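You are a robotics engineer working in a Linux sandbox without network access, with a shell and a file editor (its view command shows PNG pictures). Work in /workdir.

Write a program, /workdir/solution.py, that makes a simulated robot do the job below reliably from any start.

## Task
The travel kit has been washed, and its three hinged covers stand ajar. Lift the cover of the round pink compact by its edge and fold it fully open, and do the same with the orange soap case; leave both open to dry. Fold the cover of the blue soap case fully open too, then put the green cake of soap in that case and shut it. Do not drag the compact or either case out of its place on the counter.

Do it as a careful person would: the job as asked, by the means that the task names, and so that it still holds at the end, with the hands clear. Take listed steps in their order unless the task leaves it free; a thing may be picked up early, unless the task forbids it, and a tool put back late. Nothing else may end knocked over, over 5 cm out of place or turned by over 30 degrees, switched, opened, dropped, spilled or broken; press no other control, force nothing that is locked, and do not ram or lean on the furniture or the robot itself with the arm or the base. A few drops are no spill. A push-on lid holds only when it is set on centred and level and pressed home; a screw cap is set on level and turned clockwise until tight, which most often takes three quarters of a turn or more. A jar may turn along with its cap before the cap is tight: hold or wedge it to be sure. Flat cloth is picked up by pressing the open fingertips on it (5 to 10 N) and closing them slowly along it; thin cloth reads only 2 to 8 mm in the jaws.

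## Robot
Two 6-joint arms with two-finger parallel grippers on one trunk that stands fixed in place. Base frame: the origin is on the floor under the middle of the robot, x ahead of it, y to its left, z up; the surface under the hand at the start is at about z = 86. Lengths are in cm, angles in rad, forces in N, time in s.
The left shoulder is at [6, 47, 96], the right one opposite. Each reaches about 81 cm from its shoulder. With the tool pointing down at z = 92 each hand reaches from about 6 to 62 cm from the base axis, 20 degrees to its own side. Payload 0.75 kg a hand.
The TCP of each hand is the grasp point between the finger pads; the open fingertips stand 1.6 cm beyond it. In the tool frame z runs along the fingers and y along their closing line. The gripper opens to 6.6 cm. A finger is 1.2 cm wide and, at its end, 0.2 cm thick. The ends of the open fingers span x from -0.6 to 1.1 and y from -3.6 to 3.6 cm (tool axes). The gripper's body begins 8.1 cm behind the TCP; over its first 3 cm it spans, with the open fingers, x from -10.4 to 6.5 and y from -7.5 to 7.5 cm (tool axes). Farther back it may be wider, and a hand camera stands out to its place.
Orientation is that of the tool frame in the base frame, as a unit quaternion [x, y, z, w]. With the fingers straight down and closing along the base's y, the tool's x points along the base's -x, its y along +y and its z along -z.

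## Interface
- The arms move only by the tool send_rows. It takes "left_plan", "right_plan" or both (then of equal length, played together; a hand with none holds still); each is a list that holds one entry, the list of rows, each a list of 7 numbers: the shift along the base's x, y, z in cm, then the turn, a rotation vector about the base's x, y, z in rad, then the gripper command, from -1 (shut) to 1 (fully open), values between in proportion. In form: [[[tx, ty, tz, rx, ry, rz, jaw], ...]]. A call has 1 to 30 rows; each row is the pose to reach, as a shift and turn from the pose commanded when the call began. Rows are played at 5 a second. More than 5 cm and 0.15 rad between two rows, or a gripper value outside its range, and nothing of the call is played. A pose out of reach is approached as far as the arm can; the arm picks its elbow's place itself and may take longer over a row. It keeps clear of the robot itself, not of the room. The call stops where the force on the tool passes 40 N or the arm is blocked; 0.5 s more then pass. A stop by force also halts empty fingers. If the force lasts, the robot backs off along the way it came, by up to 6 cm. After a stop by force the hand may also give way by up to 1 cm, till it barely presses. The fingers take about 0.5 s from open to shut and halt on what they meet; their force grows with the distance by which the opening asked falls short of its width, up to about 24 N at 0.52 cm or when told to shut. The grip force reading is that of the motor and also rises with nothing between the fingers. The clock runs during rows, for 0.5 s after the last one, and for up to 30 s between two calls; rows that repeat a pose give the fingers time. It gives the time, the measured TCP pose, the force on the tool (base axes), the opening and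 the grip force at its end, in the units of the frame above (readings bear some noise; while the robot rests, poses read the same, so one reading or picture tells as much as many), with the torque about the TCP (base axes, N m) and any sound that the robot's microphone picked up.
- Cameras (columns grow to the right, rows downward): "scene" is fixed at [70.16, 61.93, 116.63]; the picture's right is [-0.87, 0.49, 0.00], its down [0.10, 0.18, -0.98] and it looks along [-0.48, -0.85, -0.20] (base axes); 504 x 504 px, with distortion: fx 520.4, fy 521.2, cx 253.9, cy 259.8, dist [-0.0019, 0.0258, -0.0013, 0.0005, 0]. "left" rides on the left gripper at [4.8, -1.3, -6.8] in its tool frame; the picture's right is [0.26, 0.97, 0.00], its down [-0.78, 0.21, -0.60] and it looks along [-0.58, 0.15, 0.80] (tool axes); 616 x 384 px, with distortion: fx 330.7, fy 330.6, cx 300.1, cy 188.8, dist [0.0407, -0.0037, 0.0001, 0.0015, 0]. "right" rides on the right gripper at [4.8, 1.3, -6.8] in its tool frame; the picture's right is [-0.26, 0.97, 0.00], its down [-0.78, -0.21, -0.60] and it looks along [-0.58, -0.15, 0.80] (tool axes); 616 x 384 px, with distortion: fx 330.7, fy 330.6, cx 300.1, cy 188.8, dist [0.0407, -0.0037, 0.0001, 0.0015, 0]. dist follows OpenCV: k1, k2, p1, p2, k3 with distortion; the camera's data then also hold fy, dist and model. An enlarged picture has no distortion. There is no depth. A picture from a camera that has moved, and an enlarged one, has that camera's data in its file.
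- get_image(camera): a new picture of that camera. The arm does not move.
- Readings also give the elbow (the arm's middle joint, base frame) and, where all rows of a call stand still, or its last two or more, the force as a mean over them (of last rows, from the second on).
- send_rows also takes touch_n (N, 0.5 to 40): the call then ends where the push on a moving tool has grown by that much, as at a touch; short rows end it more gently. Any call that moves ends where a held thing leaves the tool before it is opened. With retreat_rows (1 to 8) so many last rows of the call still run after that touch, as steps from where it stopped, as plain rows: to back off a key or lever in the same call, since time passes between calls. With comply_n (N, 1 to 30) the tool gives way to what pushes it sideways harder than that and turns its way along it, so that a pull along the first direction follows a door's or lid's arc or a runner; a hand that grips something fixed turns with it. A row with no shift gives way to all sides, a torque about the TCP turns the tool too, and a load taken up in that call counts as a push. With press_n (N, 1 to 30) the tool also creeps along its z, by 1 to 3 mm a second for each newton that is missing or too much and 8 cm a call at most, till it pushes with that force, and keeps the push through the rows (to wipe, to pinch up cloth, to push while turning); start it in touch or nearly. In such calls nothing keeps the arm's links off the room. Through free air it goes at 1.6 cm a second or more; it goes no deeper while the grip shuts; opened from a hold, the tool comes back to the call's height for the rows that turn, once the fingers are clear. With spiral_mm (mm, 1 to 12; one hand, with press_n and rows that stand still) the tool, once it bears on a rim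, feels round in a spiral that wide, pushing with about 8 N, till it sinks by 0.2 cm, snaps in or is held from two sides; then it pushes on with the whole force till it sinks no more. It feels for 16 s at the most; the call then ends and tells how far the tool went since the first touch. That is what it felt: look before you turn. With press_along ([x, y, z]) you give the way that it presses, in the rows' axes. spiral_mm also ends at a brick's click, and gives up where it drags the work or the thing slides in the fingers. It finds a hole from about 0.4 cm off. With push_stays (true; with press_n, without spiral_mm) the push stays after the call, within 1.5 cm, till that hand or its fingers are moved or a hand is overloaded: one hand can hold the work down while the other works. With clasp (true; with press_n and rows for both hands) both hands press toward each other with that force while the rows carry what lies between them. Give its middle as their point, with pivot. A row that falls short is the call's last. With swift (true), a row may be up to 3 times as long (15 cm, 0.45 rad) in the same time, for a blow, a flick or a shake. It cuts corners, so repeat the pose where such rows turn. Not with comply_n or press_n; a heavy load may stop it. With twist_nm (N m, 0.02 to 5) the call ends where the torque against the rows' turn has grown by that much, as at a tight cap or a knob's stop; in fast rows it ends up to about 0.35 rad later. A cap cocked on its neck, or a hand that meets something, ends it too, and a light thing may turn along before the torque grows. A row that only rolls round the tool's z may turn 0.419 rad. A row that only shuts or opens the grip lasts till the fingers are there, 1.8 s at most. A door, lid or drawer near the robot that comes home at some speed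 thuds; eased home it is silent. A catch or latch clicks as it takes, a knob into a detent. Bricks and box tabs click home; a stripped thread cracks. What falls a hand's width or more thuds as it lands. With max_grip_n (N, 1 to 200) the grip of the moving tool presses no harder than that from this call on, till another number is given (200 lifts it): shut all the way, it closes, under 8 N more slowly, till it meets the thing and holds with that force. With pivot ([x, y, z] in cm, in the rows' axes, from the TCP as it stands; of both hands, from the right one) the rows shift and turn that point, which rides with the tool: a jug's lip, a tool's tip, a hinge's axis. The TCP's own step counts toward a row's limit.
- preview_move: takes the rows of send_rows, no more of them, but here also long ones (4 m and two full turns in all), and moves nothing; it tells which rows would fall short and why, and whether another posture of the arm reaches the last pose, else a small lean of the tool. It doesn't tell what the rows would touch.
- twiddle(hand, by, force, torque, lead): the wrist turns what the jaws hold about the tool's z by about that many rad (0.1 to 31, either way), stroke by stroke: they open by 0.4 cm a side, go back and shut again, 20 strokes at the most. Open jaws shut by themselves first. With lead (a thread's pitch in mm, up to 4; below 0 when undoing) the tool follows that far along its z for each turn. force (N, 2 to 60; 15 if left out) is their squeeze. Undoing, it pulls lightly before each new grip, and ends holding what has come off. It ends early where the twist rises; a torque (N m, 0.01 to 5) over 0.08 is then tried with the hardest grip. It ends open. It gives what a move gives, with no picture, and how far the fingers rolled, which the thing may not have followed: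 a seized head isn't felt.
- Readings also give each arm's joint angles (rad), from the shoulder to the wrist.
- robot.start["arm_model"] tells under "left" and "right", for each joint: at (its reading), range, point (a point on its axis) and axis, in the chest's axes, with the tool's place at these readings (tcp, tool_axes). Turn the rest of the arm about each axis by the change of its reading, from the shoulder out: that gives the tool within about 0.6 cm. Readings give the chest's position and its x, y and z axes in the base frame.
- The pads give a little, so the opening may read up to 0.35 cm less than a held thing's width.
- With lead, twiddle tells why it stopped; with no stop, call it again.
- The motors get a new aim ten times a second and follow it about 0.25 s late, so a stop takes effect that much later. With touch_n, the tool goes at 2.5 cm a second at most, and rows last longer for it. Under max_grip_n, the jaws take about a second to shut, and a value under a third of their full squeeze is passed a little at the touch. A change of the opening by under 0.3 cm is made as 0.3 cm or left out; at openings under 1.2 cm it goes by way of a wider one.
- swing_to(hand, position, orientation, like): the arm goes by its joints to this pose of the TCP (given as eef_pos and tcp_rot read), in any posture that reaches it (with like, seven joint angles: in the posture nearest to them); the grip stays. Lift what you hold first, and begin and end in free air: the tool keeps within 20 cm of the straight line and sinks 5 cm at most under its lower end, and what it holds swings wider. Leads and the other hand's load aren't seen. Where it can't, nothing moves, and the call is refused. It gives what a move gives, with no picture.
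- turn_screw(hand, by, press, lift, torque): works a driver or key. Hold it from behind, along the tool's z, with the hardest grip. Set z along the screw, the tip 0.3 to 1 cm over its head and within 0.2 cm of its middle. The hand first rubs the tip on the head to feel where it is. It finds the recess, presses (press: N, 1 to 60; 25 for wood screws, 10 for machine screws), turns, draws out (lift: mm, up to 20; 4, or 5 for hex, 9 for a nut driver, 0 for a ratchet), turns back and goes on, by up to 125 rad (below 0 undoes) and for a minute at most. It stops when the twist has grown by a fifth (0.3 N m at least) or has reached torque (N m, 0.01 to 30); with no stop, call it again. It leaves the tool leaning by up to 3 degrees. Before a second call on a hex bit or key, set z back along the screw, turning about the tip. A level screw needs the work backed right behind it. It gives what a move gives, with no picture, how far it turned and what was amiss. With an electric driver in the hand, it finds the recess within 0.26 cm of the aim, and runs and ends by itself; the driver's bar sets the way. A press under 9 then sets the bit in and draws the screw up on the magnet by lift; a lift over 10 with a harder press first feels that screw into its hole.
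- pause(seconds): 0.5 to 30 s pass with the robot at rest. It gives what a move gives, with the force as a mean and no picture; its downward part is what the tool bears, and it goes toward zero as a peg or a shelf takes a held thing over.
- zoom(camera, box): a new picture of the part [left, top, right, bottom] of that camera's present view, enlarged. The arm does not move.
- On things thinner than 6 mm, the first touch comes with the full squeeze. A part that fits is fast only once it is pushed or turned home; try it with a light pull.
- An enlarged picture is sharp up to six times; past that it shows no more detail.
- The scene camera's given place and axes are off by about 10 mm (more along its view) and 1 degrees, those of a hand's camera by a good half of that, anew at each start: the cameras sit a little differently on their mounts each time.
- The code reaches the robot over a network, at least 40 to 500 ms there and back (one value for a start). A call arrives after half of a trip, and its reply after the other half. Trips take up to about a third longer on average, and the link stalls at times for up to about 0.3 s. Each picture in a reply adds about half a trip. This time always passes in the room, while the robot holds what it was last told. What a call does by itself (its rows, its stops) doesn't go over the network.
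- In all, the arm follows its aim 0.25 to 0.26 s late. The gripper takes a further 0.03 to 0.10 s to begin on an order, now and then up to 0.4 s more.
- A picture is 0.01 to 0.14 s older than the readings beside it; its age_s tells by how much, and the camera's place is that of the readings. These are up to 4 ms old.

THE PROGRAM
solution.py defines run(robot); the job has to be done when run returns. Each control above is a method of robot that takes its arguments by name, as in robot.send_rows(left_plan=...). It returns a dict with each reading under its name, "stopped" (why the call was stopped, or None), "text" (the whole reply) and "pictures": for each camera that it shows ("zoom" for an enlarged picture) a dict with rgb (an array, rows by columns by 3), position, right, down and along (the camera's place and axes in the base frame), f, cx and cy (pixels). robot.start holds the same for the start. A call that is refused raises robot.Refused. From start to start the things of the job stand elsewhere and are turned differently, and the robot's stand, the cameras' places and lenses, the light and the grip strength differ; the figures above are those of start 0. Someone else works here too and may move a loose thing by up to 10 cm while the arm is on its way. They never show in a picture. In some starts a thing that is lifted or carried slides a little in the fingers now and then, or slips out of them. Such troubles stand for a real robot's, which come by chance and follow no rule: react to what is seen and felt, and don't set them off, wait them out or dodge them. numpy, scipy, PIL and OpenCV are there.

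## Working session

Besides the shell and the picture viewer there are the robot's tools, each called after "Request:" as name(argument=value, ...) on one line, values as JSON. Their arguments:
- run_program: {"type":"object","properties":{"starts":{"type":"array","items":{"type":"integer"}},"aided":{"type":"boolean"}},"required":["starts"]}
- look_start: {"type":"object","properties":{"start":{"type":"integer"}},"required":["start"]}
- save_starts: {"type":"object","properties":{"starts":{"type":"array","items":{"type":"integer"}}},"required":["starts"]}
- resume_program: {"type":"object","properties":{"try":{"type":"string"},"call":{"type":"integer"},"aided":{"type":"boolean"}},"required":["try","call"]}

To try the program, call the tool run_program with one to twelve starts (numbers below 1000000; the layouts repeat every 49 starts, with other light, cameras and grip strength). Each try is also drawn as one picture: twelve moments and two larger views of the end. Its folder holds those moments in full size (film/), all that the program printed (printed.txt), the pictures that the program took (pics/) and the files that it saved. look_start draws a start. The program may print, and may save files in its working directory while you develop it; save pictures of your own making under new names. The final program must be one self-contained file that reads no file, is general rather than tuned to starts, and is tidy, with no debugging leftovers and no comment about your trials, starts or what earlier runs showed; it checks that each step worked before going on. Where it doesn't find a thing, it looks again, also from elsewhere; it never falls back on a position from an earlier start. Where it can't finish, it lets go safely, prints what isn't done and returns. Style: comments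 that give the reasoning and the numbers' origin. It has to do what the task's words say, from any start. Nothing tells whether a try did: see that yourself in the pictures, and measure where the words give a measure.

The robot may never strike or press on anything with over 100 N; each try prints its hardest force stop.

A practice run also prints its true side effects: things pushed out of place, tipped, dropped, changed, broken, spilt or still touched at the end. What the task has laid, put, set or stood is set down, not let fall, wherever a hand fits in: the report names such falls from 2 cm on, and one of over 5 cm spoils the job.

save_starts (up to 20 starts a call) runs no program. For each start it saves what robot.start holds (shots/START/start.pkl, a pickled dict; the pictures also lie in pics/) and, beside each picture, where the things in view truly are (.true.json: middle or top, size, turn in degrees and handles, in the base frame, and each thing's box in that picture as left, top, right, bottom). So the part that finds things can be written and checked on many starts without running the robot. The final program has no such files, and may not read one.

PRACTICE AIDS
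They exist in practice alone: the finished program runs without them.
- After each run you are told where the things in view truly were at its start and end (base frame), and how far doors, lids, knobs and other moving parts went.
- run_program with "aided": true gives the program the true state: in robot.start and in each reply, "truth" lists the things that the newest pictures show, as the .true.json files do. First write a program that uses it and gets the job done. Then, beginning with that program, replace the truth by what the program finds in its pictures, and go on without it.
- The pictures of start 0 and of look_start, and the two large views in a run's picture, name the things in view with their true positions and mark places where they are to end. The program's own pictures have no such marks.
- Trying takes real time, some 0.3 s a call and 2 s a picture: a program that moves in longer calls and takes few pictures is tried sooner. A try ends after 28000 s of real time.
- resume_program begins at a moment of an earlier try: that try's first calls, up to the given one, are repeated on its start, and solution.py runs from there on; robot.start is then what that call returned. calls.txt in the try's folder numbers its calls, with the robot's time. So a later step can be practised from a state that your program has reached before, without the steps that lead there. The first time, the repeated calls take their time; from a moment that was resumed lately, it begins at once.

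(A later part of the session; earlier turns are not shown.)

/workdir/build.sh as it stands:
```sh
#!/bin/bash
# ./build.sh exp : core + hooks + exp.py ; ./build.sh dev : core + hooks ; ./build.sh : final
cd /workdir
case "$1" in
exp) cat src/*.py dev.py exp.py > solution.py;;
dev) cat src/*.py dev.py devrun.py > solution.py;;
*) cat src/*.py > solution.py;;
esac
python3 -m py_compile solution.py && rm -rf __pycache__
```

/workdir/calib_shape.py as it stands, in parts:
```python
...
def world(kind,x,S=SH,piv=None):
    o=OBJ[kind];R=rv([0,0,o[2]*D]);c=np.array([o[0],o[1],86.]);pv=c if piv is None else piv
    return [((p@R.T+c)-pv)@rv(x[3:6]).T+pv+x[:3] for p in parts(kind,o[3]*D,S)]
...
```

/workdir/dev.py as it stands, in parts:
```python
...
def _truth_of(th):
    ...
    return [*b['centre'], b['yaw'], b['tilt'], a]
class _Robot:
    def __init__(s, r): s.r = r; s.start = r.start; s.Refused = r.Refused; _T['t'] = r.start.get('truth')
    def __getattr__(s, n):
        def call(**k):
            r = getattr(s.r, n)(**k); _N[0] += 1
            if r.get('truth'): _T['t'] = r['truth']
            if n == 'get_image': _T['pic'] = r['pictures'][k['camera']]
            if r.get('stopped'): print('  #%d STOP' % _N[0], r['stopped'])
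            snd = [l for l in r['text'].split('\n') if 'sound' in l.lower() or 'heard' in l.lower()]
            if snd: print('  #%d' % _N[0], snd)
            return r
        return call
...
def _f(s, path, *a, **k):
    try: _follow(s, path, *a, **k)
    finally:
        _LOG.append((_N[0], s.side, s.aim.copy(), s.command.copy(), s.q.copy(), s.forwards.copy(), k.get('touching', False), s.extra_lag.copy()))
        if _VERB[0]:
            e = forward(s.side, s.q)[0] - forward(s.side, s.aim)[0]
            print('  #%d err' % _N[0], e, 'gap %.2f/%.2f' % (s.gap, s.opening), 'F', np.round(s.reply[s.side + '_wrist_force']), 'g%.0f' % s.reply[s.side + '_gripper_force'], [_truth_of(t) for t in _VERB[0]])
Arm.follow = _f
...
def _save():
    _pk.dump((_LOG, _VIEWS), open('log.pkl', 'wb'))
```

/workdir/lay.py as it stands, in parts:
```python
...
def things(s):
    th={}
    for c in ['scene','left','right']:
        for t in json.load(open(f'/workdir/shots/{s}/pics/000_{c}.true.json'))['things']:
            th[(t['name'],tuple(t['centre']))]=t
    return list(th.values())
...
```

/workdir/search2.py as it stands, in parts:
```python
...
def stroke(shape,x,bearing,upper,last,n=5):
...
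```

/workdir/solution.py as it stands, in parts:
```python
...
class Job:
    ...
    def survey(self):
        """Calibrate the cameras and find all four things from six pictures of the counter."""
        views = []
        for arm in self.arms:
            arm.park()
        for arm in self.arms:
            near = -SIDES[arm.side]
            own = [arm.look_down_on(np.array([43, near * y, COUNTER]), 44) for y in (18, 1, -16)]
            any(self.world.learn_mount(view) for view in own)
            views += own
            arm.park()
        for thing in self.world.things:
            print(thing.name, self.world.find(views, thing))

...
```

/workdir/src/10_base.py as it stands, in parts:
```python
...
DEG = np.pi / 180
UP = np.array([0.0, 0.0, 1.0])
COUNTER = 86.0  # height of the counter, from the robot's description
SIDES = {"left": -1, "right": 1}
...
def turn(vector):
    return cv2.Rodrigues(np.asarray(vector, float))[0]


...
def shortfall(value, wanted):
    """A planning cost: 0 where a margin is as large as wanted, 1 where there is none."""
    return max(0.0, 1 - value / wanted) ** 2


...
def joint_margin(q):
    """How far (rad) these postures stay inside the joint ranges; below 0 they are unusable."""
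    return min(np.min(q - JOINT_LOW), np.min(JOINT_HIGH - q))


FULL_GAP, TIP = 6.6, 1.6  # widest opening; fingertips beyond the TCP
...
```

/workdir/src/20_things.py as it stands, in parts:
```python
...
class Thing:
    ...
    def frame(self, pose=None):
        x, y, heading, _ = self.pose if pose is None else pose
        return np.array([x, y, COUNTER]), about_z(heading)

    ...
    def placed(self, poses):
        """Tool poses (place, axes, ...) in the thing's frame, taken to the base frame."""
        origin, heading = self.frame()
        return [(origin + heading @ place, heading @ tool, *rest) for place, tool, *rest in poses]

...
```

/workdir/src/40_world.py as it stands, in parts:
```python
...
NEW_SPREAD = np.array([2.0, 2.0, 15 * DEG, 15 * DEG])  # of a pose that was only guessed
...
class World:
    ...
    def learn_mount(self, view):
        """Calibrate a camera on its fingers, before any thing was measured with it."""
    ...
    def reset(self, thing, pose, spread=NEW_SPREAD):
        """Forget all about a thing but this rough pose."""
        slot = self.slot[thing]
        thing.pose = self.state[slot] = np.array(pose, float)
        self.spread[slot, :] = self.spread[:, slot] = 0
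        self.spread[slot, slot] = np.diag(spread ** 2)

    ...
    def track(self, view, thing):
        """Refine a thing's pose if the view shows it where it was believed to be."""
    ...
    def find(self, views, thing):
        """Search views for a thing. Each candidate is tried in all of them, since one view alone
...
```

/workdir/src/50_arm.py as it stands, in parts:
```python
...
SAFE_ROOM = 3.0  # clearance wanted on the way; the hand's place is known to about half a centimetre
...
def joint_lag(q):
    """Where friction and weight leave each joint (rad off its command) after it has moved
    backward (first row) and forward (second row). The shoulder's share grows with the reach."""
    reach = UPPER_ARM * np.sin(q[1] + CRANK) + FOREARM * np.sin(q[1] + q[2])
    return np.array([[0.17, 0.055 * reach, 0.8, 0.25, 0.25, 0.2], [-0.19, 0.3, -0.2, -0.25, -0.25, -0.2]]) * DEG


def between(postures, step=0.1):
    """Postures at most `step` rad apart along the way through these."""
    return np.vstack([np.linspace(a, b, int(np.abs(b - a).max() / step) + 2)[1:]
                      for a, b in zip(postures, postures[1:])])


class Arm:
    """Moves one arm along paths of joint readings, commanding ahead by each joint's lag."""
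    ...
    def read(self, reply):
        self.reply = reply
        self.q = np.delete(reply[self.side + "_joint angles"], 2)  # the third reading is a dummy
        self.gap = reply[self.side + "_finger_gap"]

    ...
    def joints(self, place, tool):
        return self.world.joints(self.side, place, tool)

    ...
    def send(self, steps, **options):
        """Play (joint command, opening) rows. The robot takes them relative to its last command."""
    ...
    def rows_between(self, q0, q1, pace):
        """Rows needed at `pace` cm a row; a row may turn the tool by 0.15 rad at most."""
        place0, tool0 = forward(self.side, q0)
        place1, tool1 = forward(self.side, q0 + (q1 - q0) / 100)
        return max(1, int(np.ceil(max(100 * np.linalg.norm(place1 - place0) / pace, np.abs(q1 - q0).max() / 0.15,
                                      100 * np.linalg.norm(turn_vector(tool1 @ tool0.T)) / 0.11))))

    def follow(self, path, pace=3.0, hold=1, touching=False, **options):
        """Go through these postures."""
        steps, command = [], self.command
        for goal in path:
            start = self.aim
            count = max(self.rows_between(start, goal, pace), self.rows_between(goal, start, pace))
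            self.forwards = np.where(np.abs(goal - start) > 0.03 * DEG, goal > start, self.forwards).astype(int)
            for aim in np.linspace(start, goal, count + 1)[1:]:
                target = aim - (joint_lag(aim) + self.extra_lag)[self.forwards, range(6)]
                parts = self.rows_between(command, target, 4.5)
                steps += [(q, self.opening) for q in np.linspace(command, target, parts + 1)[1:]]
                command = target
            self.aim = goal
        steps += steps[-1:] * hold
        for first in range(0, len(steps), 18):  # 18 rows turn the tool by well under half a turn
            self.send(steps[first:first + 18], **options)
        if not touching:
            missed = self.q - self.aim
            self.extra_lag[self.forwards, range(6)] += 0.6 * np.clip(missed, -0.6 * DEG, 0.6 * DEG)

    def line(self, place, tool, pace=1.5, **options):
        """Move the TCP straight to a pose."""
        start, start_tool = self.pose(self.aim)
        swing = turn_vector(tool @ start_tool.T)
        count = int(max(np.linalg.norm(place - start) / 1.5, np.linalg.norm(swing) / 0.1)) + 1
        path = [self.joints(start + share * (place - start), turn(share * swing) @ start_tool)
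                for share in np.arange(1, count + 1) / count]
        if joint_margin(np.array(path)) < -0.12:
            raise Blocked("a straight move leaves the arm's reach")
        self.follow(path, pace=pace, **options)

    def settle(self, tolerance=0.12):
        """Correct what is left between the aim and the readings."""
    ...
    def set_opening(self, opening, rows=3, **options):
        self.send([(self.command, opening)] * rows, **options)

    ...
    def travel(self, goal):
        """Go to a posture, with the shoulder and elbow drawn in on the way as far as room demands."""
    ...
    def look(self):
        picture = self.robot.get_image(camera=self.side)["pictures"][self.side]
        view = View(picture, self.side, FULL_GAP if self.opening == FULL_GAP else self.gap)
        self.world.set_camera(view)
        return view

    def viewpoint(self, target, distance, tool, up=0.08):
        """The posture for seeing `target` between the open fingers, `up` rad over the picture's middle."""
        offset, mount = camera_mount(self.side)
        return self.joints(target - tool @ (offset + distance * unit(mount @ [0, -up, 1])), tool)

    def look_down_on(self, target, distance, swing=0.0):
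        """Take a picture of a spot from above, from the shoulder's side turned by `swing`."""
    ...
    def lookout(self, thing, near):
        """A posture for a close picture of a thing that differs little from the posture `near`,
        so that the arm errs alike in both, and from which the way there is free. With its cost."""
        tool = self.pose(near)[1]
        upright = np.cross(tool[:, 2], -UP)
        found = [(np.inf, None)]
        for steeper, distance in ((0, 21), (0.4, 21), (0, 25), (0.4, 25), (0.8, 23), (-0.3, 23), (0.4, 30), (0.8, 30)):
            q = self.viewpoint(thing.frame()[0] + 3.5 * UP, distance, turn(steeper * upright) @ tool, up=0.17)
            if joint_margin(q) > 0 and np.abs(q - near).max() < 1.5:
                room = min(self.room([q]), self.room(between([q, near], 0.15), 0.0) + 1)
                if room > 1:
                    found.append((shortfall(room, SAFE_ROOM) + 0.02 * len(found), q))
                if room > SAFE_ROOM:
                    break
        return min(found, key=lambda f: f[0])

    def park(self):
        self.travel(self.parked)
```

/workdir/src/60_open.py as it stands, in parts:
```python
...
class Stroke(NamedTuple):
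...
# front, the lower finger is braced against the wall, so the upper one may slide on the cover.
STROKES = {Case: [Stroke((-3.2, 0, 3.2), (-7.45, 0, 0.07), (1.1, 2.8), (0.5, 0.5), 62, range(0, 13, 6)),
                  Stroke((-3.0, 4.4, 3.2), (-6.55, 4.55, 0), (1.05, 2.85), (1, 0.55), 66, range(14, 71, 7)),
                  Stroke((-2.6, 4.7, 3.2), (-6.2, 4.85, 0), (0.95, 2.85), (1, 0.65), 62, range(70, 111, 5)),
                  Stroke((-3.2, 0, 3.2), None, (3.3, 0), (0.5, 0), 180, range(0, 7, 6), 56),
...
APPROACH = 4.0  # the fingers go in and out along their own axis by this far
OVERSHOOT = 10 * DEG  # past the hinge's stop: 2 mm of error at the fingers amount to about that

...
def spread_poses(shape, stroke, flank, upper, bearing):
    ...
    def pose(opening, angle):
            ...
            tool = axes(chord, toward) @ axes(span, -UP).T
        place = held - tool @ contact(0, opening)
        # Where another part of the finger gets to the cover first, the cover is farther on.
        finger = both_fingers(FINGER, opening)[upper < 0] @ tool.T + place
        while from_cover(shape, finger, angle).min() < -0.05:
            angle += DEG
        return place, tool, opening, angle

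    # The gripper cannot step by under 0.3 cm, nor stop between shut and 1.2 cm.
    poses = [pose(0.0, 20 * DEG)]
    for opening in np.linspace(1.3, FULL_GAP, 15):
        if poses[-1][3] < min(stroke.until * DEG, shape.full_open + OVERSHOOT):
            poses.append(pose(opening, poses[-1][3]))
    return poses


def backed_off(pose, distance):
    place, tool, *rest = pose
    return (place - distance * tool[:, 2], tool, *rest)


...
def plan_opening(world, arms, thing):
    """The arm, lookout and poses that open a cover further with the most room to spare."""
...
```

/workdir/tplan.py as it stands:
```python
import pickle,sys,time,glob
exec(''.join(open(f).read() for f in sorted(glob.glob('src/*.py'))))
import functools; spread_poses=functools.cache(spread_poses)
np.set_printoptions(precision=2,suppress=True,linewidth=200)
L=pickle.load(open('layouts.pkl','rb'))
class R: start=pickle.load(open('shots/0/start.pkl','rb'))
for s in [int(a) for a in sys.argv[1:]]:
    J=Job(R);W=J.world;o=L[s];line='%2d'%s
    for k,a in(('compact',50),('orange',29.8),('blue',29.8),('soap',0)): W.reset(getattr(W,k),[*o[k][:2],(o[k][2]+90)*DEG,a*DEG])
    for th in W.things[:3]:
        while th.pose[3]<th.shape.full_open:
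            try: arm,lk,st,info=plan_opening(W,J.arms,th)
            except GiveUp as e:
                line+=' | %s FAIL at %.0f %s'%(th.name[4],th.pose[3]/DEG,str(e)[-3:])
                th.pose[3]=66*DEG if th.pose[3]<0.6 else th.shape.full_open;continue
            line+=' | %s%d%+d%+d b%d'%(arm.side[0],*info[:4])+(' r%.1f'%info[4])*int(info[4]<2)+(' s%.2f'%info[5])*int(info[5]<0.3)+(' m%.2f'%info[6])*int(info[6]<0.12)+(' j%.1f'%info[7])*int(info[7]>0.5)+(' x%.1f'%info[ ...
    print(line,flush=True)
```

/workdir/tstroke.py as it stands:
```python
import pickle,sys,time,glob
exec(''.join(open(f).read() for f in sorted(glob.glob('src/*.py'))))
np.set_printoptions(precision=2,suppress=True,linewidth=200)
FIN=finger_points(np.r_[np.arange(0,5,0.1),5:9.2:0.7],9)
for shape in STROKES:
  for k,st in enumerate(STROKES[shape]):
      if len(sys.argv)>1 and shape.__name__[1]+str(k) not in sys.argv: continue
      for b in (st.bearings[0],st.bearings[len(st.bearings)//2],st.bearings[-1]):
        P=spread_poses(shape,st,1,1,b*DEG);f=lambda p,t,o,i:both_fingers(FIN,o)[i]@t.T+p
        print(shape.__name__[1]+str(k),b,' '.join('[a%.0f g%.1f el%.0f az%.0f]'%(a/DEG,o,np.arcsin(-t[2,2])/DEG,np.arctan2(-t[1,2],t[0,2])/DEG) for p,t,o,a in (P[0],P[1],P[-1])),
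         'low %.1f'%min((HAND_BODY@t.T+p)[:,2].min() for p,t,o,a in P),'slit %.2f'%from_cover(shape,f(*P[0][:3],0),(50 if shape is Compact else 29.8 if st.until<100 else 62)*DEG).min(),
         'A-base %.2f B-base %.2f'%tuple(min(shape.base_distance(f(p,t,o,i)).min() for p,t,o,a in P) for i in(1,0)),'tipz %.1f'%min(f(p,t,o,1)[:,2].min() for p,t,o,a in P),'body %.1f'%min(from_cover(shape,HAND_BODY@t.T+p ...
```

```bash
cd /workdir; ls runs; ls runs/* | head -50; cat start0/pics/000_scene.json | head -40
```

```text
004_start0
005_start0
006_start0
007_start0
007_start3
008_start0
009_start0
010_start0
011_start34
runs/004_start0:
calls.txt
film
film.png
pics
printed.txt
solution.py

runs/005_start0:
calls.txt
film
film.png
pics
printed.txt
solution.py

runs/006_start0:
calls.txt
film
film.png
pics
printed.txt
solution.py

runs/007_start0:
calls.txt
film
film.png
log.pkl
pics
printed.txt
solution.py

runs/007_start3:
calls.txt
film
film.png
log.pkl
pics
printed.txt
solution.py

runs/008_start0:
calls.txt
film
film.png
pics
printed.txt
solution.py

{"position": [70.16, 61.93, 116.63], "right": [-0.8693, 0.4942, 0.0], "down": [0.1006, 0.1769, -0.9791], "along": [-0.4839, -0.8511, -0.2035], "f": 520.4, "cx": 253.9, "cy": 259.8, "fy": 521.2, "dist": [-0.0019, 0.0258, -0.0013, 0.0005, 0], "model": "radial", "age_s": 0.05}
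```

View /workdir/runs/010_start0/film.png

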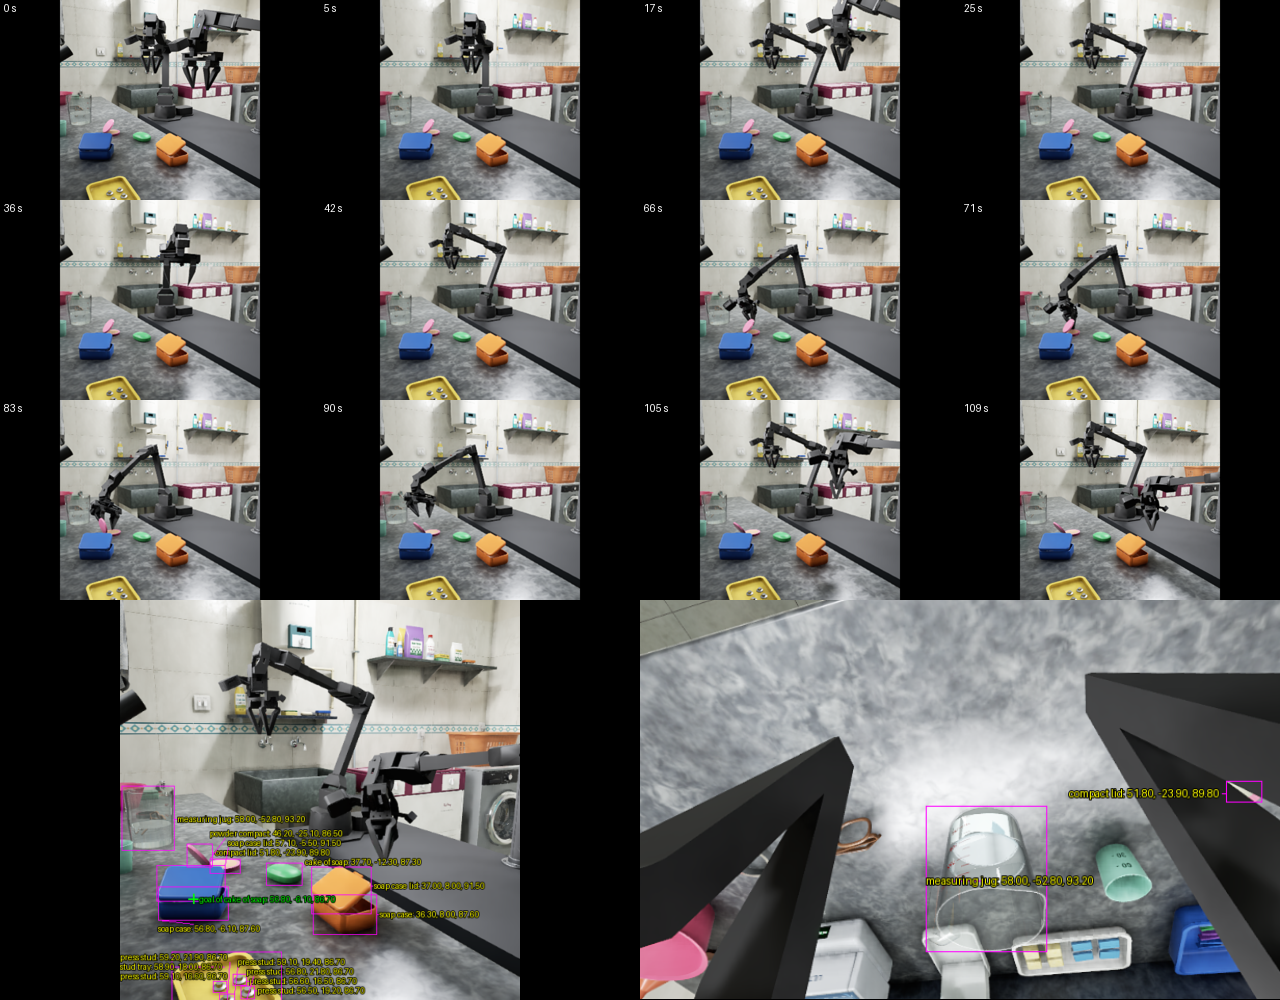

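```bash
cd /workdir; cat runs/010_start0/printed.txt | cut -c1-220 | head -60; cat shots/0/pics/*left.true.json | head -c 3000
```

```text
numpy/_core/fromnumeric.py:3860: RuntimeWarning: Mean of empty slice.
  return _methods._mean(a, axis=axis, dtype=dtype,
numpy/_core/_methods.py:144: RuntimeWarning: invalid value encountered in scalar divide
  ret = ret.dtype.type(ret / rcount)
the pink compact True
the orange case True
the blue case True
the soap True
the pink compact [ 46.55 -25.68 270.44  49.26] [46.3, -25.0, 86.5, -90.0, 0, 50.0]
the orange case [ 36.44   7.49 -90.12  29.5 ] [56.8, -6.1, 87.6, -30.0, 0, 29.8]
the blue case [ 57.07  -6.7  -30.09  30.69] [56.8, -6.1, 87.6, -30.0, 0, 29.8]
the soap [ 37.81 -12.79 -71.81   0.  ] [37.7, -12.3, 87.3, 107.0, 0, 0]
plan right [-1.    1.   56.    3.11  0.34  0.5 ]
  #22 err [-0.16  0.16 -0.23] gap 6.61/6.60 F [-2.  1.  5.] g0 [[46.3, -25.0, 86.5, -90.0, 0, 50.0]]
 #23 view 6 pink compact q 0.84 seen 1.00 est [ 46.55 -25.39 270.09  49.05] chg [-0.57  0.45 -0.1 ] true [46.3, -25.0, 86.5, -90.0, 0, 50.0]
  #25 err [0.47 0.56 2.09] gap 0.00/0.00 F [-0.  6. 25.] g17 [[46.3, -25.0, 86.5, -90.0, 0, 50.0]]
  #26 err [-0.15 -0.08 -0.35] gap 0.00/0.00 F [ 2. -1.  5.] g16 [[46.3, -25.0, 86.5, -90.0, 0, 50.0]]
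  #27 err [ 0.2  -0.05  0.12] gap 0.00/0.00 F [-2. -1. -9.] g16 [[46.3, -25.0, 86.5, -90.0, 0, 50.0]]
  #28 err [-0.15  0.06 -0.  ] gap 0.00/0.00 F [18.  3. -4.] g16 [[46.3, -25.0, 86.5, -90.0, 0, 50.0]]
  #29 err [ 0.13 -0.38 -0.13] gap 0.00/0.00 F [-15.  -0.   0.] g16 [[46.3, -25.0, 86.5, -90.0, 0, 50.0]]
  #30 err [-0.07  0.06 -0.1 ] gap 0.00/0.00 F [ 1. -1.  5.] g17 [[46.3, -25.0, 86.5, -90.0, 0, 50.0]]
  #31 err [0.12 0.08 0.19] gap 0.00/0.00 F [ 5. -0.  8.] g16 [[46.3, -25.0, 86.5, -90.0, 0, 50.0]]
  #32 err [0.25 0.05 0.27] gap 1.29/1.30 F [15.  3. -2.] g0 [[46.1, -24.9, 86.5, -83.0, 0, 61.5]]
  #33 err [0.15 0.01 0.24] gap 1.65/1.73 F [14.  2. -3.] g0 [[46.0, -25.0, 86.5, -83.0, 0, 61.5]]
  #34 err [ 0.11 -0.08  0.23] gap 2.13/2.16 F [14.  3. -4.] g0 [[45.9, -25.0, 86.5, -83.0, 0, 64.2]]
  #35 err [ 0.08 -0.1   0.24] gap 2.52/2.58 F [12.  3. -4.] g0 [[45.9, -25.0, 86.5, -82.0, 0, 67.4]]
  #36 err [ 0.09 -0.18  0.17] gap 3.01/3.01 F [-16.  -1.   4.] g0 [[45.8, -25.1, 86.5, -80.0, 0, 72.2]]
  #37 err [ 0.11 -0.19  0.16] gap 3.39/3.44 F [-14.  -2.   2.] g0 [[45.9, -25.1, 86.5, -80.0, 0, 77.7]]
  #38 err [ 0.14 -0.09  0.26] gap 3.88/3.87 F [-15.  -1.   1.] g0 [[45.9, -25.0, 86.5, -80.0, 0, 85.5]]
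  #39 err [ 0.11 -0.04  0.17] gap 4.27/4.29 F [-16.  -2.   3.] g0 [[45.9, -25.0, 86.5, -80.0, 0, 92.2]]
  #40 err [ 0.09 -0.05  0.23] gap 4.69/4.72 F [-16.  -1.   2.] g0 [[45.9, -25.0, 86.5, -80.0, 0, 99.9]]
  #41 err [ 0.13 -0.04  0.2 ] gap 5.18/5.15 F [-17.  -1.   2.] g0 [[45.9, -25.0, 86.5, -80.0, 0, 113.9]]
  #42 err [ 0.1  -0.05  0.19] gap 5.56/5.58 F [-16.  -1.   2.] g0 [[45.9, -25.0, 86.5, -80.0, 1, 125.0]]
  #43 err [0.09 0.06 0.47] gap 5.92/6.01 F [-16.  -2.   4.] g0 [[46.1, -24.9, 86.8, -81.0, 6, 125.0]]
  #44 err [ 0.09 -0.09  0.16] gap 5.18/5.21 F [ 4.  2. -8.] g0 [[46.2, -25.1, 86.5, -78.0, 0, 125.0]]
  #45 err [0.04 0.14 0.02] gap 5.18/5.21 F [ -3.   2. -10.] g0 [[46.2, -25.1, 86.5, -78.0, 0, 125.0]]
  #47 err [-0.14 -0.06 -0.47] gap 6.58/6.60 F [-5. -2.  2.] g0 [[46.2, -25.1, 86.5, -78.0, 0, 125.0]]
 #48 view 7 pink compact q 0.85 seen 0.97 est [ 46.35 -25.54 281.97 121.43] chg [-0.2  -0.15  0.22] true [46.2, -25.1, 86.5, -78.0, 0, 125.0]
  #49 err [-0.21 -0.04  0.49] gap 6.58/6.60 F [  1.  -1. -10.] g0 [[46.2, -25.1, 86.5, -78.0, 0, 125.0]]
plan left [-1.    1.   50.    2.63  0.4   0.14]
  #51 err [-0.14 -0.15 -0.15] gap 6.61/6.60 F [-5. 22. -2.] g0 [[36.3, 8.0, 87.6, -90.0, 0, 29.8]]
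 #52 view 8 orange case q 0.69 seen 1.00 est [ 36.57   7.8  -90.16  28.96] chg [ 0.32  0.36 -0.07] true [36.3, 8.0, 87.6, -90.0, 0, 29.8]
Traceback (most recent call last):
  File "solution.py", line 1006, in run
    J.open_cover(t)
    ~~~~~~~~~~~~^^^
  File "solution.py", line 940, in open_cover
    self.spread(arm, thing, stroke)
    ~~~~~~~~~~~^^^^^^^^^^^^^^^^^^^^
  File "solution.py", line 923, in spread
    arm.line(place - 4.5 * tool[:, 2] + 0.2 * UP, tool, pace=2.5)
    ~~~~~~~~^^^^^^^^^^^^^^^^^^^^^^^^^^^^^^^^^^^^^^^^^^^^^^^^^^^^^
  File "solution.py", line 735, in line
    raise Blocked("a straight move leaves the arm's reach")
<run_path>.Blocked: a straight move leaves the arm's reach
{"time_s": 0.0, "things": [{"name": "compact lid", "centre": [47.8, -25.0, 90.0], "handles": [[45.4, -25.0, 92.6]], "moves": "turns", "axis": [0.0, 1.0, 0.0], "pivot": [49.8, -25.0, 87.1], "now": 50.0, "shut_open": [0.0, 125.0]}, {"name": "soap case lid", "centre": [57.1, -5.5, 91.5], "handles": [[55.5, -8.4, 93.1]], "moves": "turns", "axis": [-0.87, 0.5, 0.0], "pivot": [58.5, -3.1, 89.3], "now": 29.8, "shut_open": [0.0, 130.0], "box": [131, 225, 157, 258]}, {"name": "soap case lid", "centre": [37.0, 8.0, 91.5], "handles": [[33.6, 8.0, 93.1]], "moves": "turns", "axis": [0.0, 1.0, 0.0], "pivot": [39.7, 8.0, 89.3], "now": 29.8, "shut_open": [0.0, 130.0], "box": [204, 95, 320, 163]}, {"name": "cake of soap", "centre": [37.7, -12.3, 87.3], "size": [8.0, 5.2, 2.6], "yaw": 107.0, "tilt": 0, "foot_top_z": [86.0, 88.6], "box": [-18, 20, 92, 87]}, {"name": "soap case", "centre": [56.8, -6.1, 87.6], "size": [10.0, 6.8, 3.2], "yaw": -30.0, "tilt": 0, "foot_top_z": [86.0, 89.2], "box": [147, 203, 165, 228]}, {"name": "soap case", "centre": [36.3, 8.0, 87.6], "size": [10.0, 6.8, 3.2], "yaw": -90.0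, "tilt": 0, "foot_top_z": [86.0, 89.2], "box": [212, 58, 322, 124]}, {"name": "powder compact", "centre": [46.3, -25.0, 86.5], "size": [7.0, 7.0, 1.0], "yaw": -90.0, "tilt": 0, "foot_top_z": [86.0, 87.0]}, {"name": "press stud", "centre": [56.6, 16.5, 86.7], "size": [1.6, 1.6, 0.7], "yaw": -96.0, "tilt": 0, "foot_top_z": [86.4, 87.1], "box": [285, 245, 297, 254]}, {"name": "press stud", "centre": [56.5, 19.2, 86.7], "size": [1.6, 1.6, 0.7], "yaw": -100.0, "tilt": 0, "foot_top_z": [86.4, 87.1], "box": [304, 248, 316, 257]}, {"name": "press stud", "centre": [56.8, 21.8, 86.7], "size": [1.6, 1.6, 0.7], "yaw": -88.0, "tilt": 0, "foot_top_z": [86.4, 87.1], "box": [320, 253, 332, 262]}, {"name": "press stud", "centre": [59.1, 16.6, 86.7], "size": [1.6, 1.6, 0.7], "yaw": -91.0, "tilt": 0, "foot_top_z": [86.4, 87.1], "box": [282, 255, 293, 264]}, {"name": "stud tray", "centre": [58.9, 18.0, 86.7], "size": [12.0, 9.0, 1.4], "yaw": -90.0, "tilt": 0, "foot_top_z": [86.0, 87.4], "box": [249, 233, 347, 292]}, {"name": "press stud", "centre": [59.1, 19.4, 86.7], "size": [1.6, 1.6, 0.7], "yaw": -100.0, "tilt": 0, "foot_top_z": [86.4, 87.1], "box": [300, 259, 311, 268]}, {"name": "press stud", "centre": [59.2, 21.9, 86.7], "size": [1.6, 1.6, 0.7], "yaw": -99.0, "tilt": 0, "foot_top_z": [86.4, 87.1], "box": [316, 263, 327, 272]}, {"name": "tailor chalk", "centre": [54.9, 30.9, 86.3], "size": [3.7, 3.5, 0.7], "yaw": 20.0, "tilt": 0, "foot_top_z": [86.0, 86.7], "box": [376, 252, 401, 270]}, {"name": "measuring jug", "centre": [56.2, -50.0, 93.2], "size": [17.3, 12.0, 14.5], "yaw": -60.0, "tilt": 0, "foot_top_z": [86.0, 100.5], "handles": [[60.3, -56.9, 94.0]]}]}
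```

```bash
cd /workdir; time python3 tstroke.py
```

```text
a0 0 [a20 g0.0 el31 az0] [a29 g1.3 el29 az-0] [a63 g5.1 el38 az-0] low 1.5 slit 1.08 A-base -0.01 B-base 0.55 tipz 2.9 body 6.5
a0 6 [a20 g0.0 el31 az6] [a29 g1.3 el29 az6] [a63 g5.1 el38 az6] low 1.5 slit 1.02 A-base -0.02 B-base 0.56 tipz 2.9 body 6.4
a0 12 [a20 g0.0 el31 az12] [a29 g1.3 el29 az12] [a63 g5.1 el38 az12] low 1.6 slit 0.88 A-base -0.02 B-base 0.50 tipz 2.9 body 6.3
a1 14 [a29 g0.0 el47 az15] [a35 g1.3 el41 az14] [a70 g5.1 el46 az16] low 4.0 slit -0.02 A-base 0.01 B-base 0.32 tipz 2.8 body 6.0
a1 42 [a25 g0.0 el44 az43] [a35 g1.3 el37 az42] [a70 g5.1 el40 az43] low 3.5 slit 0.34 A-base 0.01 B-base 0.44 tipz 2.9 body 6.2
a1 70 [a25 g0.0 el39 az70] [a35 g1.3 el32 az67] [a67 g4.7 el31 az64] low 2.5 slit 0.33 A-base 0.00 B-base 0.22 tipz 3.0 body 6.0
a2 70 [a26 g0.0 el42 az71] [a36 g1.3 el34 az68] [a67 g4.3 el32 az65] low 2.7 slit 0.25 A-base 0.00 B-base 0.23 tipz 2.9 body 6.0
a2 90 [a26 g0.0 el39 az90] [a36 g1.3 el29 az86] [a64 g4.0 el24 az79] low 1.8 slit 0.16 A-base -0.01 B-base 0.11 tipz 2.9 body 5.9
a2 110 [a31 g0.0 el36 az109] [a38 g1.3 el24 az105] [a67 g4.0 el17 az93] low 0.7 slit -0.10 A-base -0.07 B-base 0.05 tipz 2.2 body 5.5
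a3 0 [a46 g0.0 el56 az0] [a57 g1.3 el56 az0] [a140 g6.6 el56 az0] low 5.0 slit 1.80 A-base -0.00 B-base 0.22 tipz 1.3 body 2.3
a3 6 [a46 g0.0 el56 az6] [a57 g1.3 el56 az6] [a141 g6.6 el56 az6] low 4.9 slit 1.77 A-base -0.02 B-base 0.18 tipz 1.3 body 2.2
a3 6 [a46 g0.0 el56 az6] [a57 g1.3 el56 az6] [a141 g6.6 el56 az6] low 4.9 slit 1.77 A-base -0.02 B-base 0.18 tipz 1.3 body 2.2
a4 12 [a47 g0.0 el56 az12] [a58 g1.3 el56 az12] [a140 g6.6 el56 az12] low 5.0 slit 1.70 A-base 0.00 B-base 0.21 tipz 1.4 body 2.3
a4 24 [a47 g0.0 el56 az24] [a59 g1.3 el56 az24] [a142 g6.6 el56 az24] low 5.1 slit 1.61 A-base -0.00 B-base 0.24 tipz 1.4 body 2.3
a4 36 [a48 g0.0 el56 az36] [a60 g1.3 el56 az36] [a142 g5.8 el56 az36] low 5.3 slit 1.48 A-base -0.00 B-base 0.24 tipz 1.4 body 1.9
a5 6 [a48 g0.0 el48 az6] [a60 g1.3 el48 az6] [a138 g6.6 el48 az6] low 3.4 slit 1.43 A-base -0.00 B-base 0.00 tipz 1.4 body 2.1
a5 24 [a49 g0.0 el48 az24] [a62 g1.3 el48 az24] [a138 g6.6 el48 az24] low 3.6 slit 1.33 A-base -0.00 B-base 0.18 tipz 1.5 body 2.0
a5 36 [a50 g0.0 el48 az36] [a63 g1.3 el48 az36] [a140 g6.6 el48 az36] low 3.8 slit 1.20 A-base -0.00 B-base 0.17 tipz 1.5 body 1.6
a6 26 [a52 g0.0 el66 az48] [a58 g1.3 el59 az39] [a149 g5.5 el65 az59] low 7.0 slit 0.70 A-base -0.00 B-base 0.36 tipz 2.2 body 3.2
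a6 75 [a44 g0.0 el47 az85] [a53 g1.3 el41 az77] [a149 g6.2 el43 az89] low 4.3 slit 1.00 A-base -0.00 B-base 0.54 tipz 2.7 body 4.3
a6 124 [a37 g0.0 el27 az111] [a52 g1.3 el21 az103] [a175 g6.6 el41 az95] low 0.9 slit 0.89 A-base -0.02 B-base 0.37 tipz 2.6 body 5.3
a7 26 [a52 g0.0 el71 az57] [a61 g1.3 el66 az48] [a161 g5.5 el68 az71] low 8.2 slit 0.39 A-base 0.00 B-base 0.35 tipz 2.3 body 3.0
a7 75 [a47 g0.0 el52 az93] [a59 g1.3 el47 az85] [a145 g6.2 el44 az96] low 5.2 slit 0.60 A-base -0.00 B-base 0.24 tipz 2.6 body 3.9
a7 124 [a47 g0.0 el34 az118] [a59 g1.3 el27 az110] [a174 g6.6 el41 az101] low 1.9 slit 0.51 A-base -0.01 B-base 0.13 tipz 2.7 body 4.4
o0 32 [a50 g0.0 el63 az81] [a54 g1.3 el58 az56] [a148 g6.2 el60 az78] low 5.5 slit -0.02 A-base -0.00 B-base 0.05 tipz 1.0 body 5.0
o0 68 [a34 g0.0 el51 az90] [a46 g1.3 el44 az75] [a155 g6.6 el43 az91] low 3.0 slit 0.48 A-base -0.00 B-base 0.09 tipz 1.0 body 6.2
o0 98 [a34 g0.0 el40 az100] [a46 g1.3 el32 az90] [a151 g6.6 el39 az92] low 0.5 slit 0.49 A-base 0.00 B-base 0.12 tipz 1.0 body 6.6
real	0m1.205s
user	0m1.230s
sys	0m0.039s
```

```bash
cd /workdir; python3 - <<'E'
import re
s=open('src/60_open.py').read()
s=s.replace("(1.1, 2.8), (0.5, 0.5), 62, range(0, 13, 6))","(1.2, 3.6), (0.5, 0.5), 62, range(0, 19, 6))")
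s=s.replace("66, range(14, 71, 7))","66, range(21, 71, 7))")
s=s.replace("(0.95, 2.85), (1, 0.65), 62, range(70, 111, 5))","(0.9, 2.65), (1, 0.65), 62, range(70, 106, 5))")
s=s.replace("OVERSHOOT = 10 * DEG  # past the hinge's stop: 2 mm of error at the fingers amount to about that",
 "OVERSHOOT = 0.3  # the fingers open this much past the hinge's stop, to cover their error of place")
old=s[s.index("    # The gripper cannot step by under 0.3 cm"):s.index("def backed_off")]
new='''    def poses(openings):
        found = [pose(0.0, 20 * DEG)]
        for opening in openings:
            found.append(pose(opening, found[-1][3]))
        return found

    # The gripper cannot step by under 0.3 cm, nor stop between shut and 1.2 cm.
    _, _, openings, angles = zip(*poses(np.linspace(1.3, FULL_GAP, 15)))
    last = np.interp(min(stroke.until * DEG, shape.full_open), angles, openings)
    last = min(last + OVERSHOOT * (stroke.until * DEG > shape.full_open), FULL_GAP)
    return poses(np.linspace(1.3, last, int((last - 1.3) / 0.36) + 1))


'''
s=s.replace(old,new)
open('src/60_open.py','w').write(s)
E
python3 tstroke.py
```

```text
a0 0 [a27 g0.0 el43 az-0] [a36 g1.3 el39 az-0] [a62 g4.5 el44 az-0] low 3.6 slit 0.28 A-base -0.02 B-base 0.60 tipz 2.8 body 5.7
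a0 12 [a27 g0.0 el43 az12] [a36 g1.3 el39 az12] [a62 g4.4 el43 az13] low 3.6 slit 0.15 A-base -0.01 B-base 0.55 tipz 2.7 body 5.5
a0 18 [a27 g0.0 el43 az18] [a36 g1.3 el39 az18] [a62 g4.2 el43 az19] low 3.5 slit 0.09 A-base -0.03 B-base 0.49 tipz 2.7 body 5.3
a1 21 [a26 g0.0 el46 az22] [a35 g1.3 el40 az21] [a66 g4.7 el44 az23] low 3.9 slit 0.12 A-base 0.01 B-base 0.37 tipz 2.8 body 6.1
a1 49 [a25 g0.0 el43 az50] [a35 g1.3 el36 az48] [a66 g4.7 el37 az48] low 3.3 slit 0.37 A-base 0.01 B-base 0.48 tipz 2.9 body 6.2
a1 70 [a25 g0.0 el39 az70] [a35 g1.3 el32 az67] [a66 g4.6 el31 az64] low 2.5 slit 0.33 A-base 0.00 B-base 0.22 tipz 3.0 body 6.0
a2 70 [a24 g0.0 el41 az70] [a35 g1.3 el32 az68] [a62 g4.0 el30 az64] low 2.4 slit 0.37 A-base 0.00 B-base 0.21 tipz 3.0 body 6.2
a2 90 [a24 g0.0 el38 az90] [a35 g1.3 el28 az86] [a62 g4.0 el23 az78] low 1.5 slit 0.25 A-base -0.01 B-base 0.14 tipz 2.7 body 6.1
a2 105 [a27 g0.0 el36 az104] [a35 g1.3 el24 az100] [a62 g3.9 el17 az90] low 0.7 slit 0.03 A-base -0.03 B-base 0.07 tipz 2.3 body 5.8
a3 0 [a46 g0.0 el56 az0] [a57 g1.3 el56 az0] [a134 g5.2 el56 az0] low 5.0 slit 1.80 A-base -0.00 B-base 0.27 tipz 1.3 body 2.3
a3 6 [a46 g0.0 el56 az6] [a57 g1.3 el56 az6] [a134 g5.1 el56 az6] low 4.9 slit 1.77 A-base -0.02 B-base 0.18 tipz 1.3 body 2.2
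a3 6 [a46 g0.0 el56 az6] [a57 g1.3 el56 az6] [a134 g5.1 el56 az6] low 4.9 slit 1.77 A-base -0.02 B-base 0.18 tipz 1.3 body 2.2
a4 12 [a47 g0.0 el56 az12] [a58 g1.3 el56 az12] [a134 g5.1 el56 az12] low 5.0 slit 1.70 A-base 0.00 B-base 0.21 tipz 1.4 body 2.3
a4 24 [a47 g0.0 el56 az24] [a59 g1.3 el56 az24] [a134 g5.1 el56 az24] low 5.1 slit 1.61 A-base -0.00 B-base 0.23 tipz 1.4 body 2.3
a4 36 [a48 g0.0 el56 az36] [a60 g1.3 el56 az36] [a136 g5.1 el56 az36] low 5.3 slit 1.48 A-base -0.00 B-base 0.23 tipz 1.4 body 1.9
a5 6 [a48 g0.0 el48 az6] [a60 g1.3 el48 az6] [a134 g3.4 el48 az6] low 3.4 slit 1.43 A-base -0.00 B-base 0.01 tipz 1.4 body 2.1
a5 24 [a49 g0.0 el48 az24] [a62 g1.3 el48 az24] [a132 g4.3 el48 az24] low 3.6 slit 1.33 A-base -0.00 B-base 0.17 tipz 1.5 body 2.0
a5 36 [a50 g0.0 el48 az36] [a63 g1.3 el48 az36] [a133 g4.4 el48 az36] low 3.8 slit 1.20 A-base -0.00 B-base 0.17 tipz 1.5 body 1.6
a6 26 [a52 g0.0 el66 az48] [a58 g1.3 el59 az39] [a147 g5.4 el65 az58] low 7.0 slit 0.70 A-base -0.00 B-base 0.36 tipz 2.2 body 3.2
a6 75 [a44 g0.0 el47 az85] [a53 g1.3 el41 az77] [a147 g6.2 el43 az88] low 4.3 slit 1.00 A-base -0.00 B-base 0.54 tipz 2.7 body 4.3
a6 124 [a37 g0.0 el27 az111] [a52 g1.3 el21 az103] [a141 g6.2 el37 az91] low 0.9 slit 0.89 A-base -0.02 B-base 0.37 tipz 2.6 body 5.3
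a7 26 [a52 g0.0 el71 az57] [a61 g1.3 el66 az48] [a163 g5.5 el68 az71] low 8.2 slit 0.39 A-base 0.00 B-base 0.35 tipz 2.3 body 3.0
a7 75 [a47 g0.0 el52 az93] [a59 g1.3 el47 az85] [a141 g6.2 el44 az95] low 5.3 slit 0.60 A-base -0.00 B-base 0.24 tipz 2.6 body 3.9
a7 124 [a47 g0.0 el34 az118] [a59 g1.3 el27 az110] [a138 g6.2 el38 az97] low 1.9 slit 0.51 A-base -0.01 B-base 0.13 tipz 2.8 body 4.4
o0 32 [a50 g0.0 el63 az81] [a54 g1.3 el58 az56] [a138 g6.0 el60 az74] low 5.5 slit -0.02 A-base -0.00 B-base 0.05 tipz 1.0 body 5.0
o0 68 [a34 g0.0 el51 az90] [a46 g1.3 el44 az75] [a137 g6.3 el44 az86] low 3.0 slit 0.48 A-base -0.00 B-base 0.09 tipz 1.0 body 6.2
o0 98 [a34 g0.0 el40 az100] [a46 g1.3 el32 az90] [a134 g6.3 el37 az88] low 0.5 slit 0.49 A-base 0.00 B-base 0.12 tipz 1.0 body 6.6
```

```bash
cd /workdir; python3 - <<'E'
s=open('src/50_arm.py').read()
old=s[s.index("    def follow(self"):s.index("    def line(self")]
new='''    def follow(self, path, pace=3.0, hold=1, touching=False, openings=None, **options):
        """Go through these postures. If openings are given, the fingers take each before its move."""
        steps, command, opening = [], self.command, self.opening
        for k, goal in enumerate(path):
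            if openings:
                opening = openings[k]
                steps.append((command, opening))
            start = self.aim
            count = max(self.rows_between(start, goal, pace), self.rows_between(goal, start, pace))
            self.forwards = np.where(np.abs(goal - start) > 0.03 * DEG, goal > start, self.forwards).astype(int)
            for aim in np.linspace(start, goal, count + 1)[1:]:
                target = aim - (joint_lag(aim) + self.extra_lag)[self.forwards, range(6)]
                parts = self.rows_between(command, target, 4.5)
                steps += [(q, opening) for q in np.linspace(command, target, parts + 1)[1:]]
                command = target
            self.aim = goal
        steps += steps[-1:] * hold
        for first in range(0, len(steps), 18):  # 18 rows turn the tool by well under half a turn
            self.send(steps[first:first + 18], **options)
        if not touching:
            missed = self.q - self.aim
            self.extra_lag[self.forwards, range(6)] += 0.6 * np.clip(missed, -0.6 * DEG, 0.6 * DEG)

'''
s=s.replace(old,new)
old=s[s.index("        tool = self.pose(near)[1]"):s.index("    def park(self)")]
new='''        tool = self.pose(near)[1]
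        upright = np.cross(tool[:, 2], -UP)
        there = min(self.room([near], 0.0), SAFE_ROOM)
        found = [(np.inf, None)]
        for steeper, distance in ((0, 21), (0.4, 21), (0, 25), (0.4, 25), (0.8, 23), (-0.3, 23), (0.4, 30), (0.8, 30)):
            q = self.viewpoint(thing.frame()[0] + 3.5 * UP, distance, turn(steeper * upright) @ tool, up=0.17)
            if joint_margin(q) > 0 and np.abs(q - near).max() < 1.5:
                room = min(self.room([q]), self.room(between([q, near], 0.15), 0.0))
                if room > min(there, 1) - 0.3:
                    found.append((shortfall(room + SAFE_ROOM - there, SAFE_ROOM) + 0.02 * len(found), q))
                if room > there - 0.2:
                    break
        return min(found, key=lambda f: f[0])

'''
s=s.replace(old,new)
open('src/50_arm.py','w').write(s)
E
cat > src/70_job.py <<'E'


class Job:
    def __init__(self, robot):
        self.robot, self.world = robot, World()
        self.arms = [Arm(robot, self.world, side) for side in SIDES]
        self.working = None

    def take(self, arm):
        """Let this arm work; the other one gets out of its way."""
        if self.working not in (None, arm):
            self.working.park()
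        self.working = arm

    def survey(self):
        """Calibrate the cameras and find all four things from six pictures of the counter."""
        views = []
        for arm in self.arms:
            arm.park()
        for arm in self.arms:
            self.take(arm)
            near = -SIDES[arm.side]
            own = [arm.look_down_on(np.array([43, near * y, COUNTER]), 44) for y in (18, 1, -16)]
            any(self.world.learn_mount(view) for view in own)
            views += own
        for thing in self.world.things:
            self.world.find(views, thing)

    def measure(self, arm, thing, lookout):
        arm.travel(lookout)
        view = arm.look()
        return self.world.track(view, thing) or self.world.find([view], thing)

    def spread(self, arm, thing, stroke):
        poses = thing.placed(stroke)
        place, tool = poses[0][:2]
        arm.set_opening(0)
        arm.follow(between([arm.aim, arm.joints(place - APPROACH * tool[:, 2], tool)], 0.3), pace=2)
        arm.line(place - 1.5 * tool[:, 2] + 0.15 * UP, tool)
        arm.settle()
        arm.line(place + 0.15 * UP, tool, pace=0.7)
        arm.line(place - 0.25 * UP, tool, touching=True)
        for place, tool, opening, _ in poses[1:]:
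            arm.follow([arm.joints(place - 0.25 * UP, tool)], openings=[opening], touching=True)
        arm.follow([arm.joints(place, tool)], openings=[opening - 0.8], touching=True)
        arm.line(place - APPROACH * tool[:, 2] + 0.3 * UP, tool)
        self.world.reset(thing, [*thing.pose[:3], min(stroke[-1][3], thing.shape.full_open)], NEW_SPREAD / 2)

    def open_cover(self, thing):
        for _ in range(3):
            arm, lookout, stroke, info = plan_opening(self.world, self.arms, thing)
            print('plan', arm.side, np.round(info, 2))
            self.take(arm)
            ok = self.measure(arm, thing, lookout)
            self.spread(arm, thing, stroke)
            arm.travel(lookout)
            arm.set_opening(FULL_GAP)
            ok = self.measure(arm, thing, lookout)
            if thing.pose[3] > thing.shape.full_open - 6 * DEG:
                break
E
cat > exp.py <<'E'
def run(robot):
    try:
        J = Job(_Robot(robot)); _JOB.append(J); J.survey()
        for t in J.world.things: print(t.name, None if t.pose is None else np.r_[t.pose[:2], t.pose[2:]/DEG-[90,0]], _truth_of(t))
        for t in J.world.things[:3]:
            _VERB[0] = [t]
            J.open_cover(t)
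    finally: _save()
E
python3 - <<'E'
s=open('/workdir/dev.py').read()
s=s.replace("        if r.get('truth'): _T['t'] = r['truth']","        if r.get('truth'): _merge(r['truth'])")
s=s.replace("class _Robot:","""def _merge(new):
    old = _T.get('t') or []
    key = lambda t: np.array(t.get('pivot', t['centre'])[:2])
    keep = []
    for o in old:
        same = [n for n in new if n['name'] == o['name']]
        if not same or (o['name'].startswith('soap case') and len(same) < 2 and np.linalg.norm(key(same[0]) - key(o)) > 10.5): keep.append(o)
    _T['t'] = list(new) + keep
class _Robot:""")
s=s.replace("print('  #%d err' % _N[0], e, 'gap %.2f/%.2f' % (s.gap, s.opening), 'F', np.round(s.reply[s.side + '_wrist_force']), 'g%.0f' % s.reply[s.side + '_gripper_force'], [_truth_of(t) for t in _VERB[0]])",
 "print('#%d e%s' % (_N[0], np.round(e * 10).astype(int)), 'gap %.1f/%.1f' % (s.gap, s.opening), 'F%s' % np.round(s.reply[s.side + '_wrist_force']).astype(int), 'g%.0f' % s.reply[s.side + '_gripper_force'], *[' '.join('%g' % v for v in _truth_of(t) or []) + ' |' for t in _VERB[0]])")
open('/workdir/dev.py','w').write(s)
E
./build.sh exp; time python3 tplan.py 0 1 2 3
```

```text
 0 | r0-1-1 b56 | l1-1+1 b42 | r7-1+1 b47 | r1+1+1 b42 | r4+1+1 b36
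 1 | r0-1-1 b56 | l1-1+1 b42 | l6+1+1 b54 | l1-1+1 b42 | r6-1-1 b61
 2 | r0-1-1 b56 | l1-1+1 b42 | l7-1+1 b61 | l1-1-1 b49 | l6-1-1 b54
 3 | r0-1-1 b56 | l1-1+1 b42 | r7-1-1 b61 | r1+1+1 b35 | r7+1+1 b47
real	0m26.531s
user	0m26.557s
sys	0m0.028s
```

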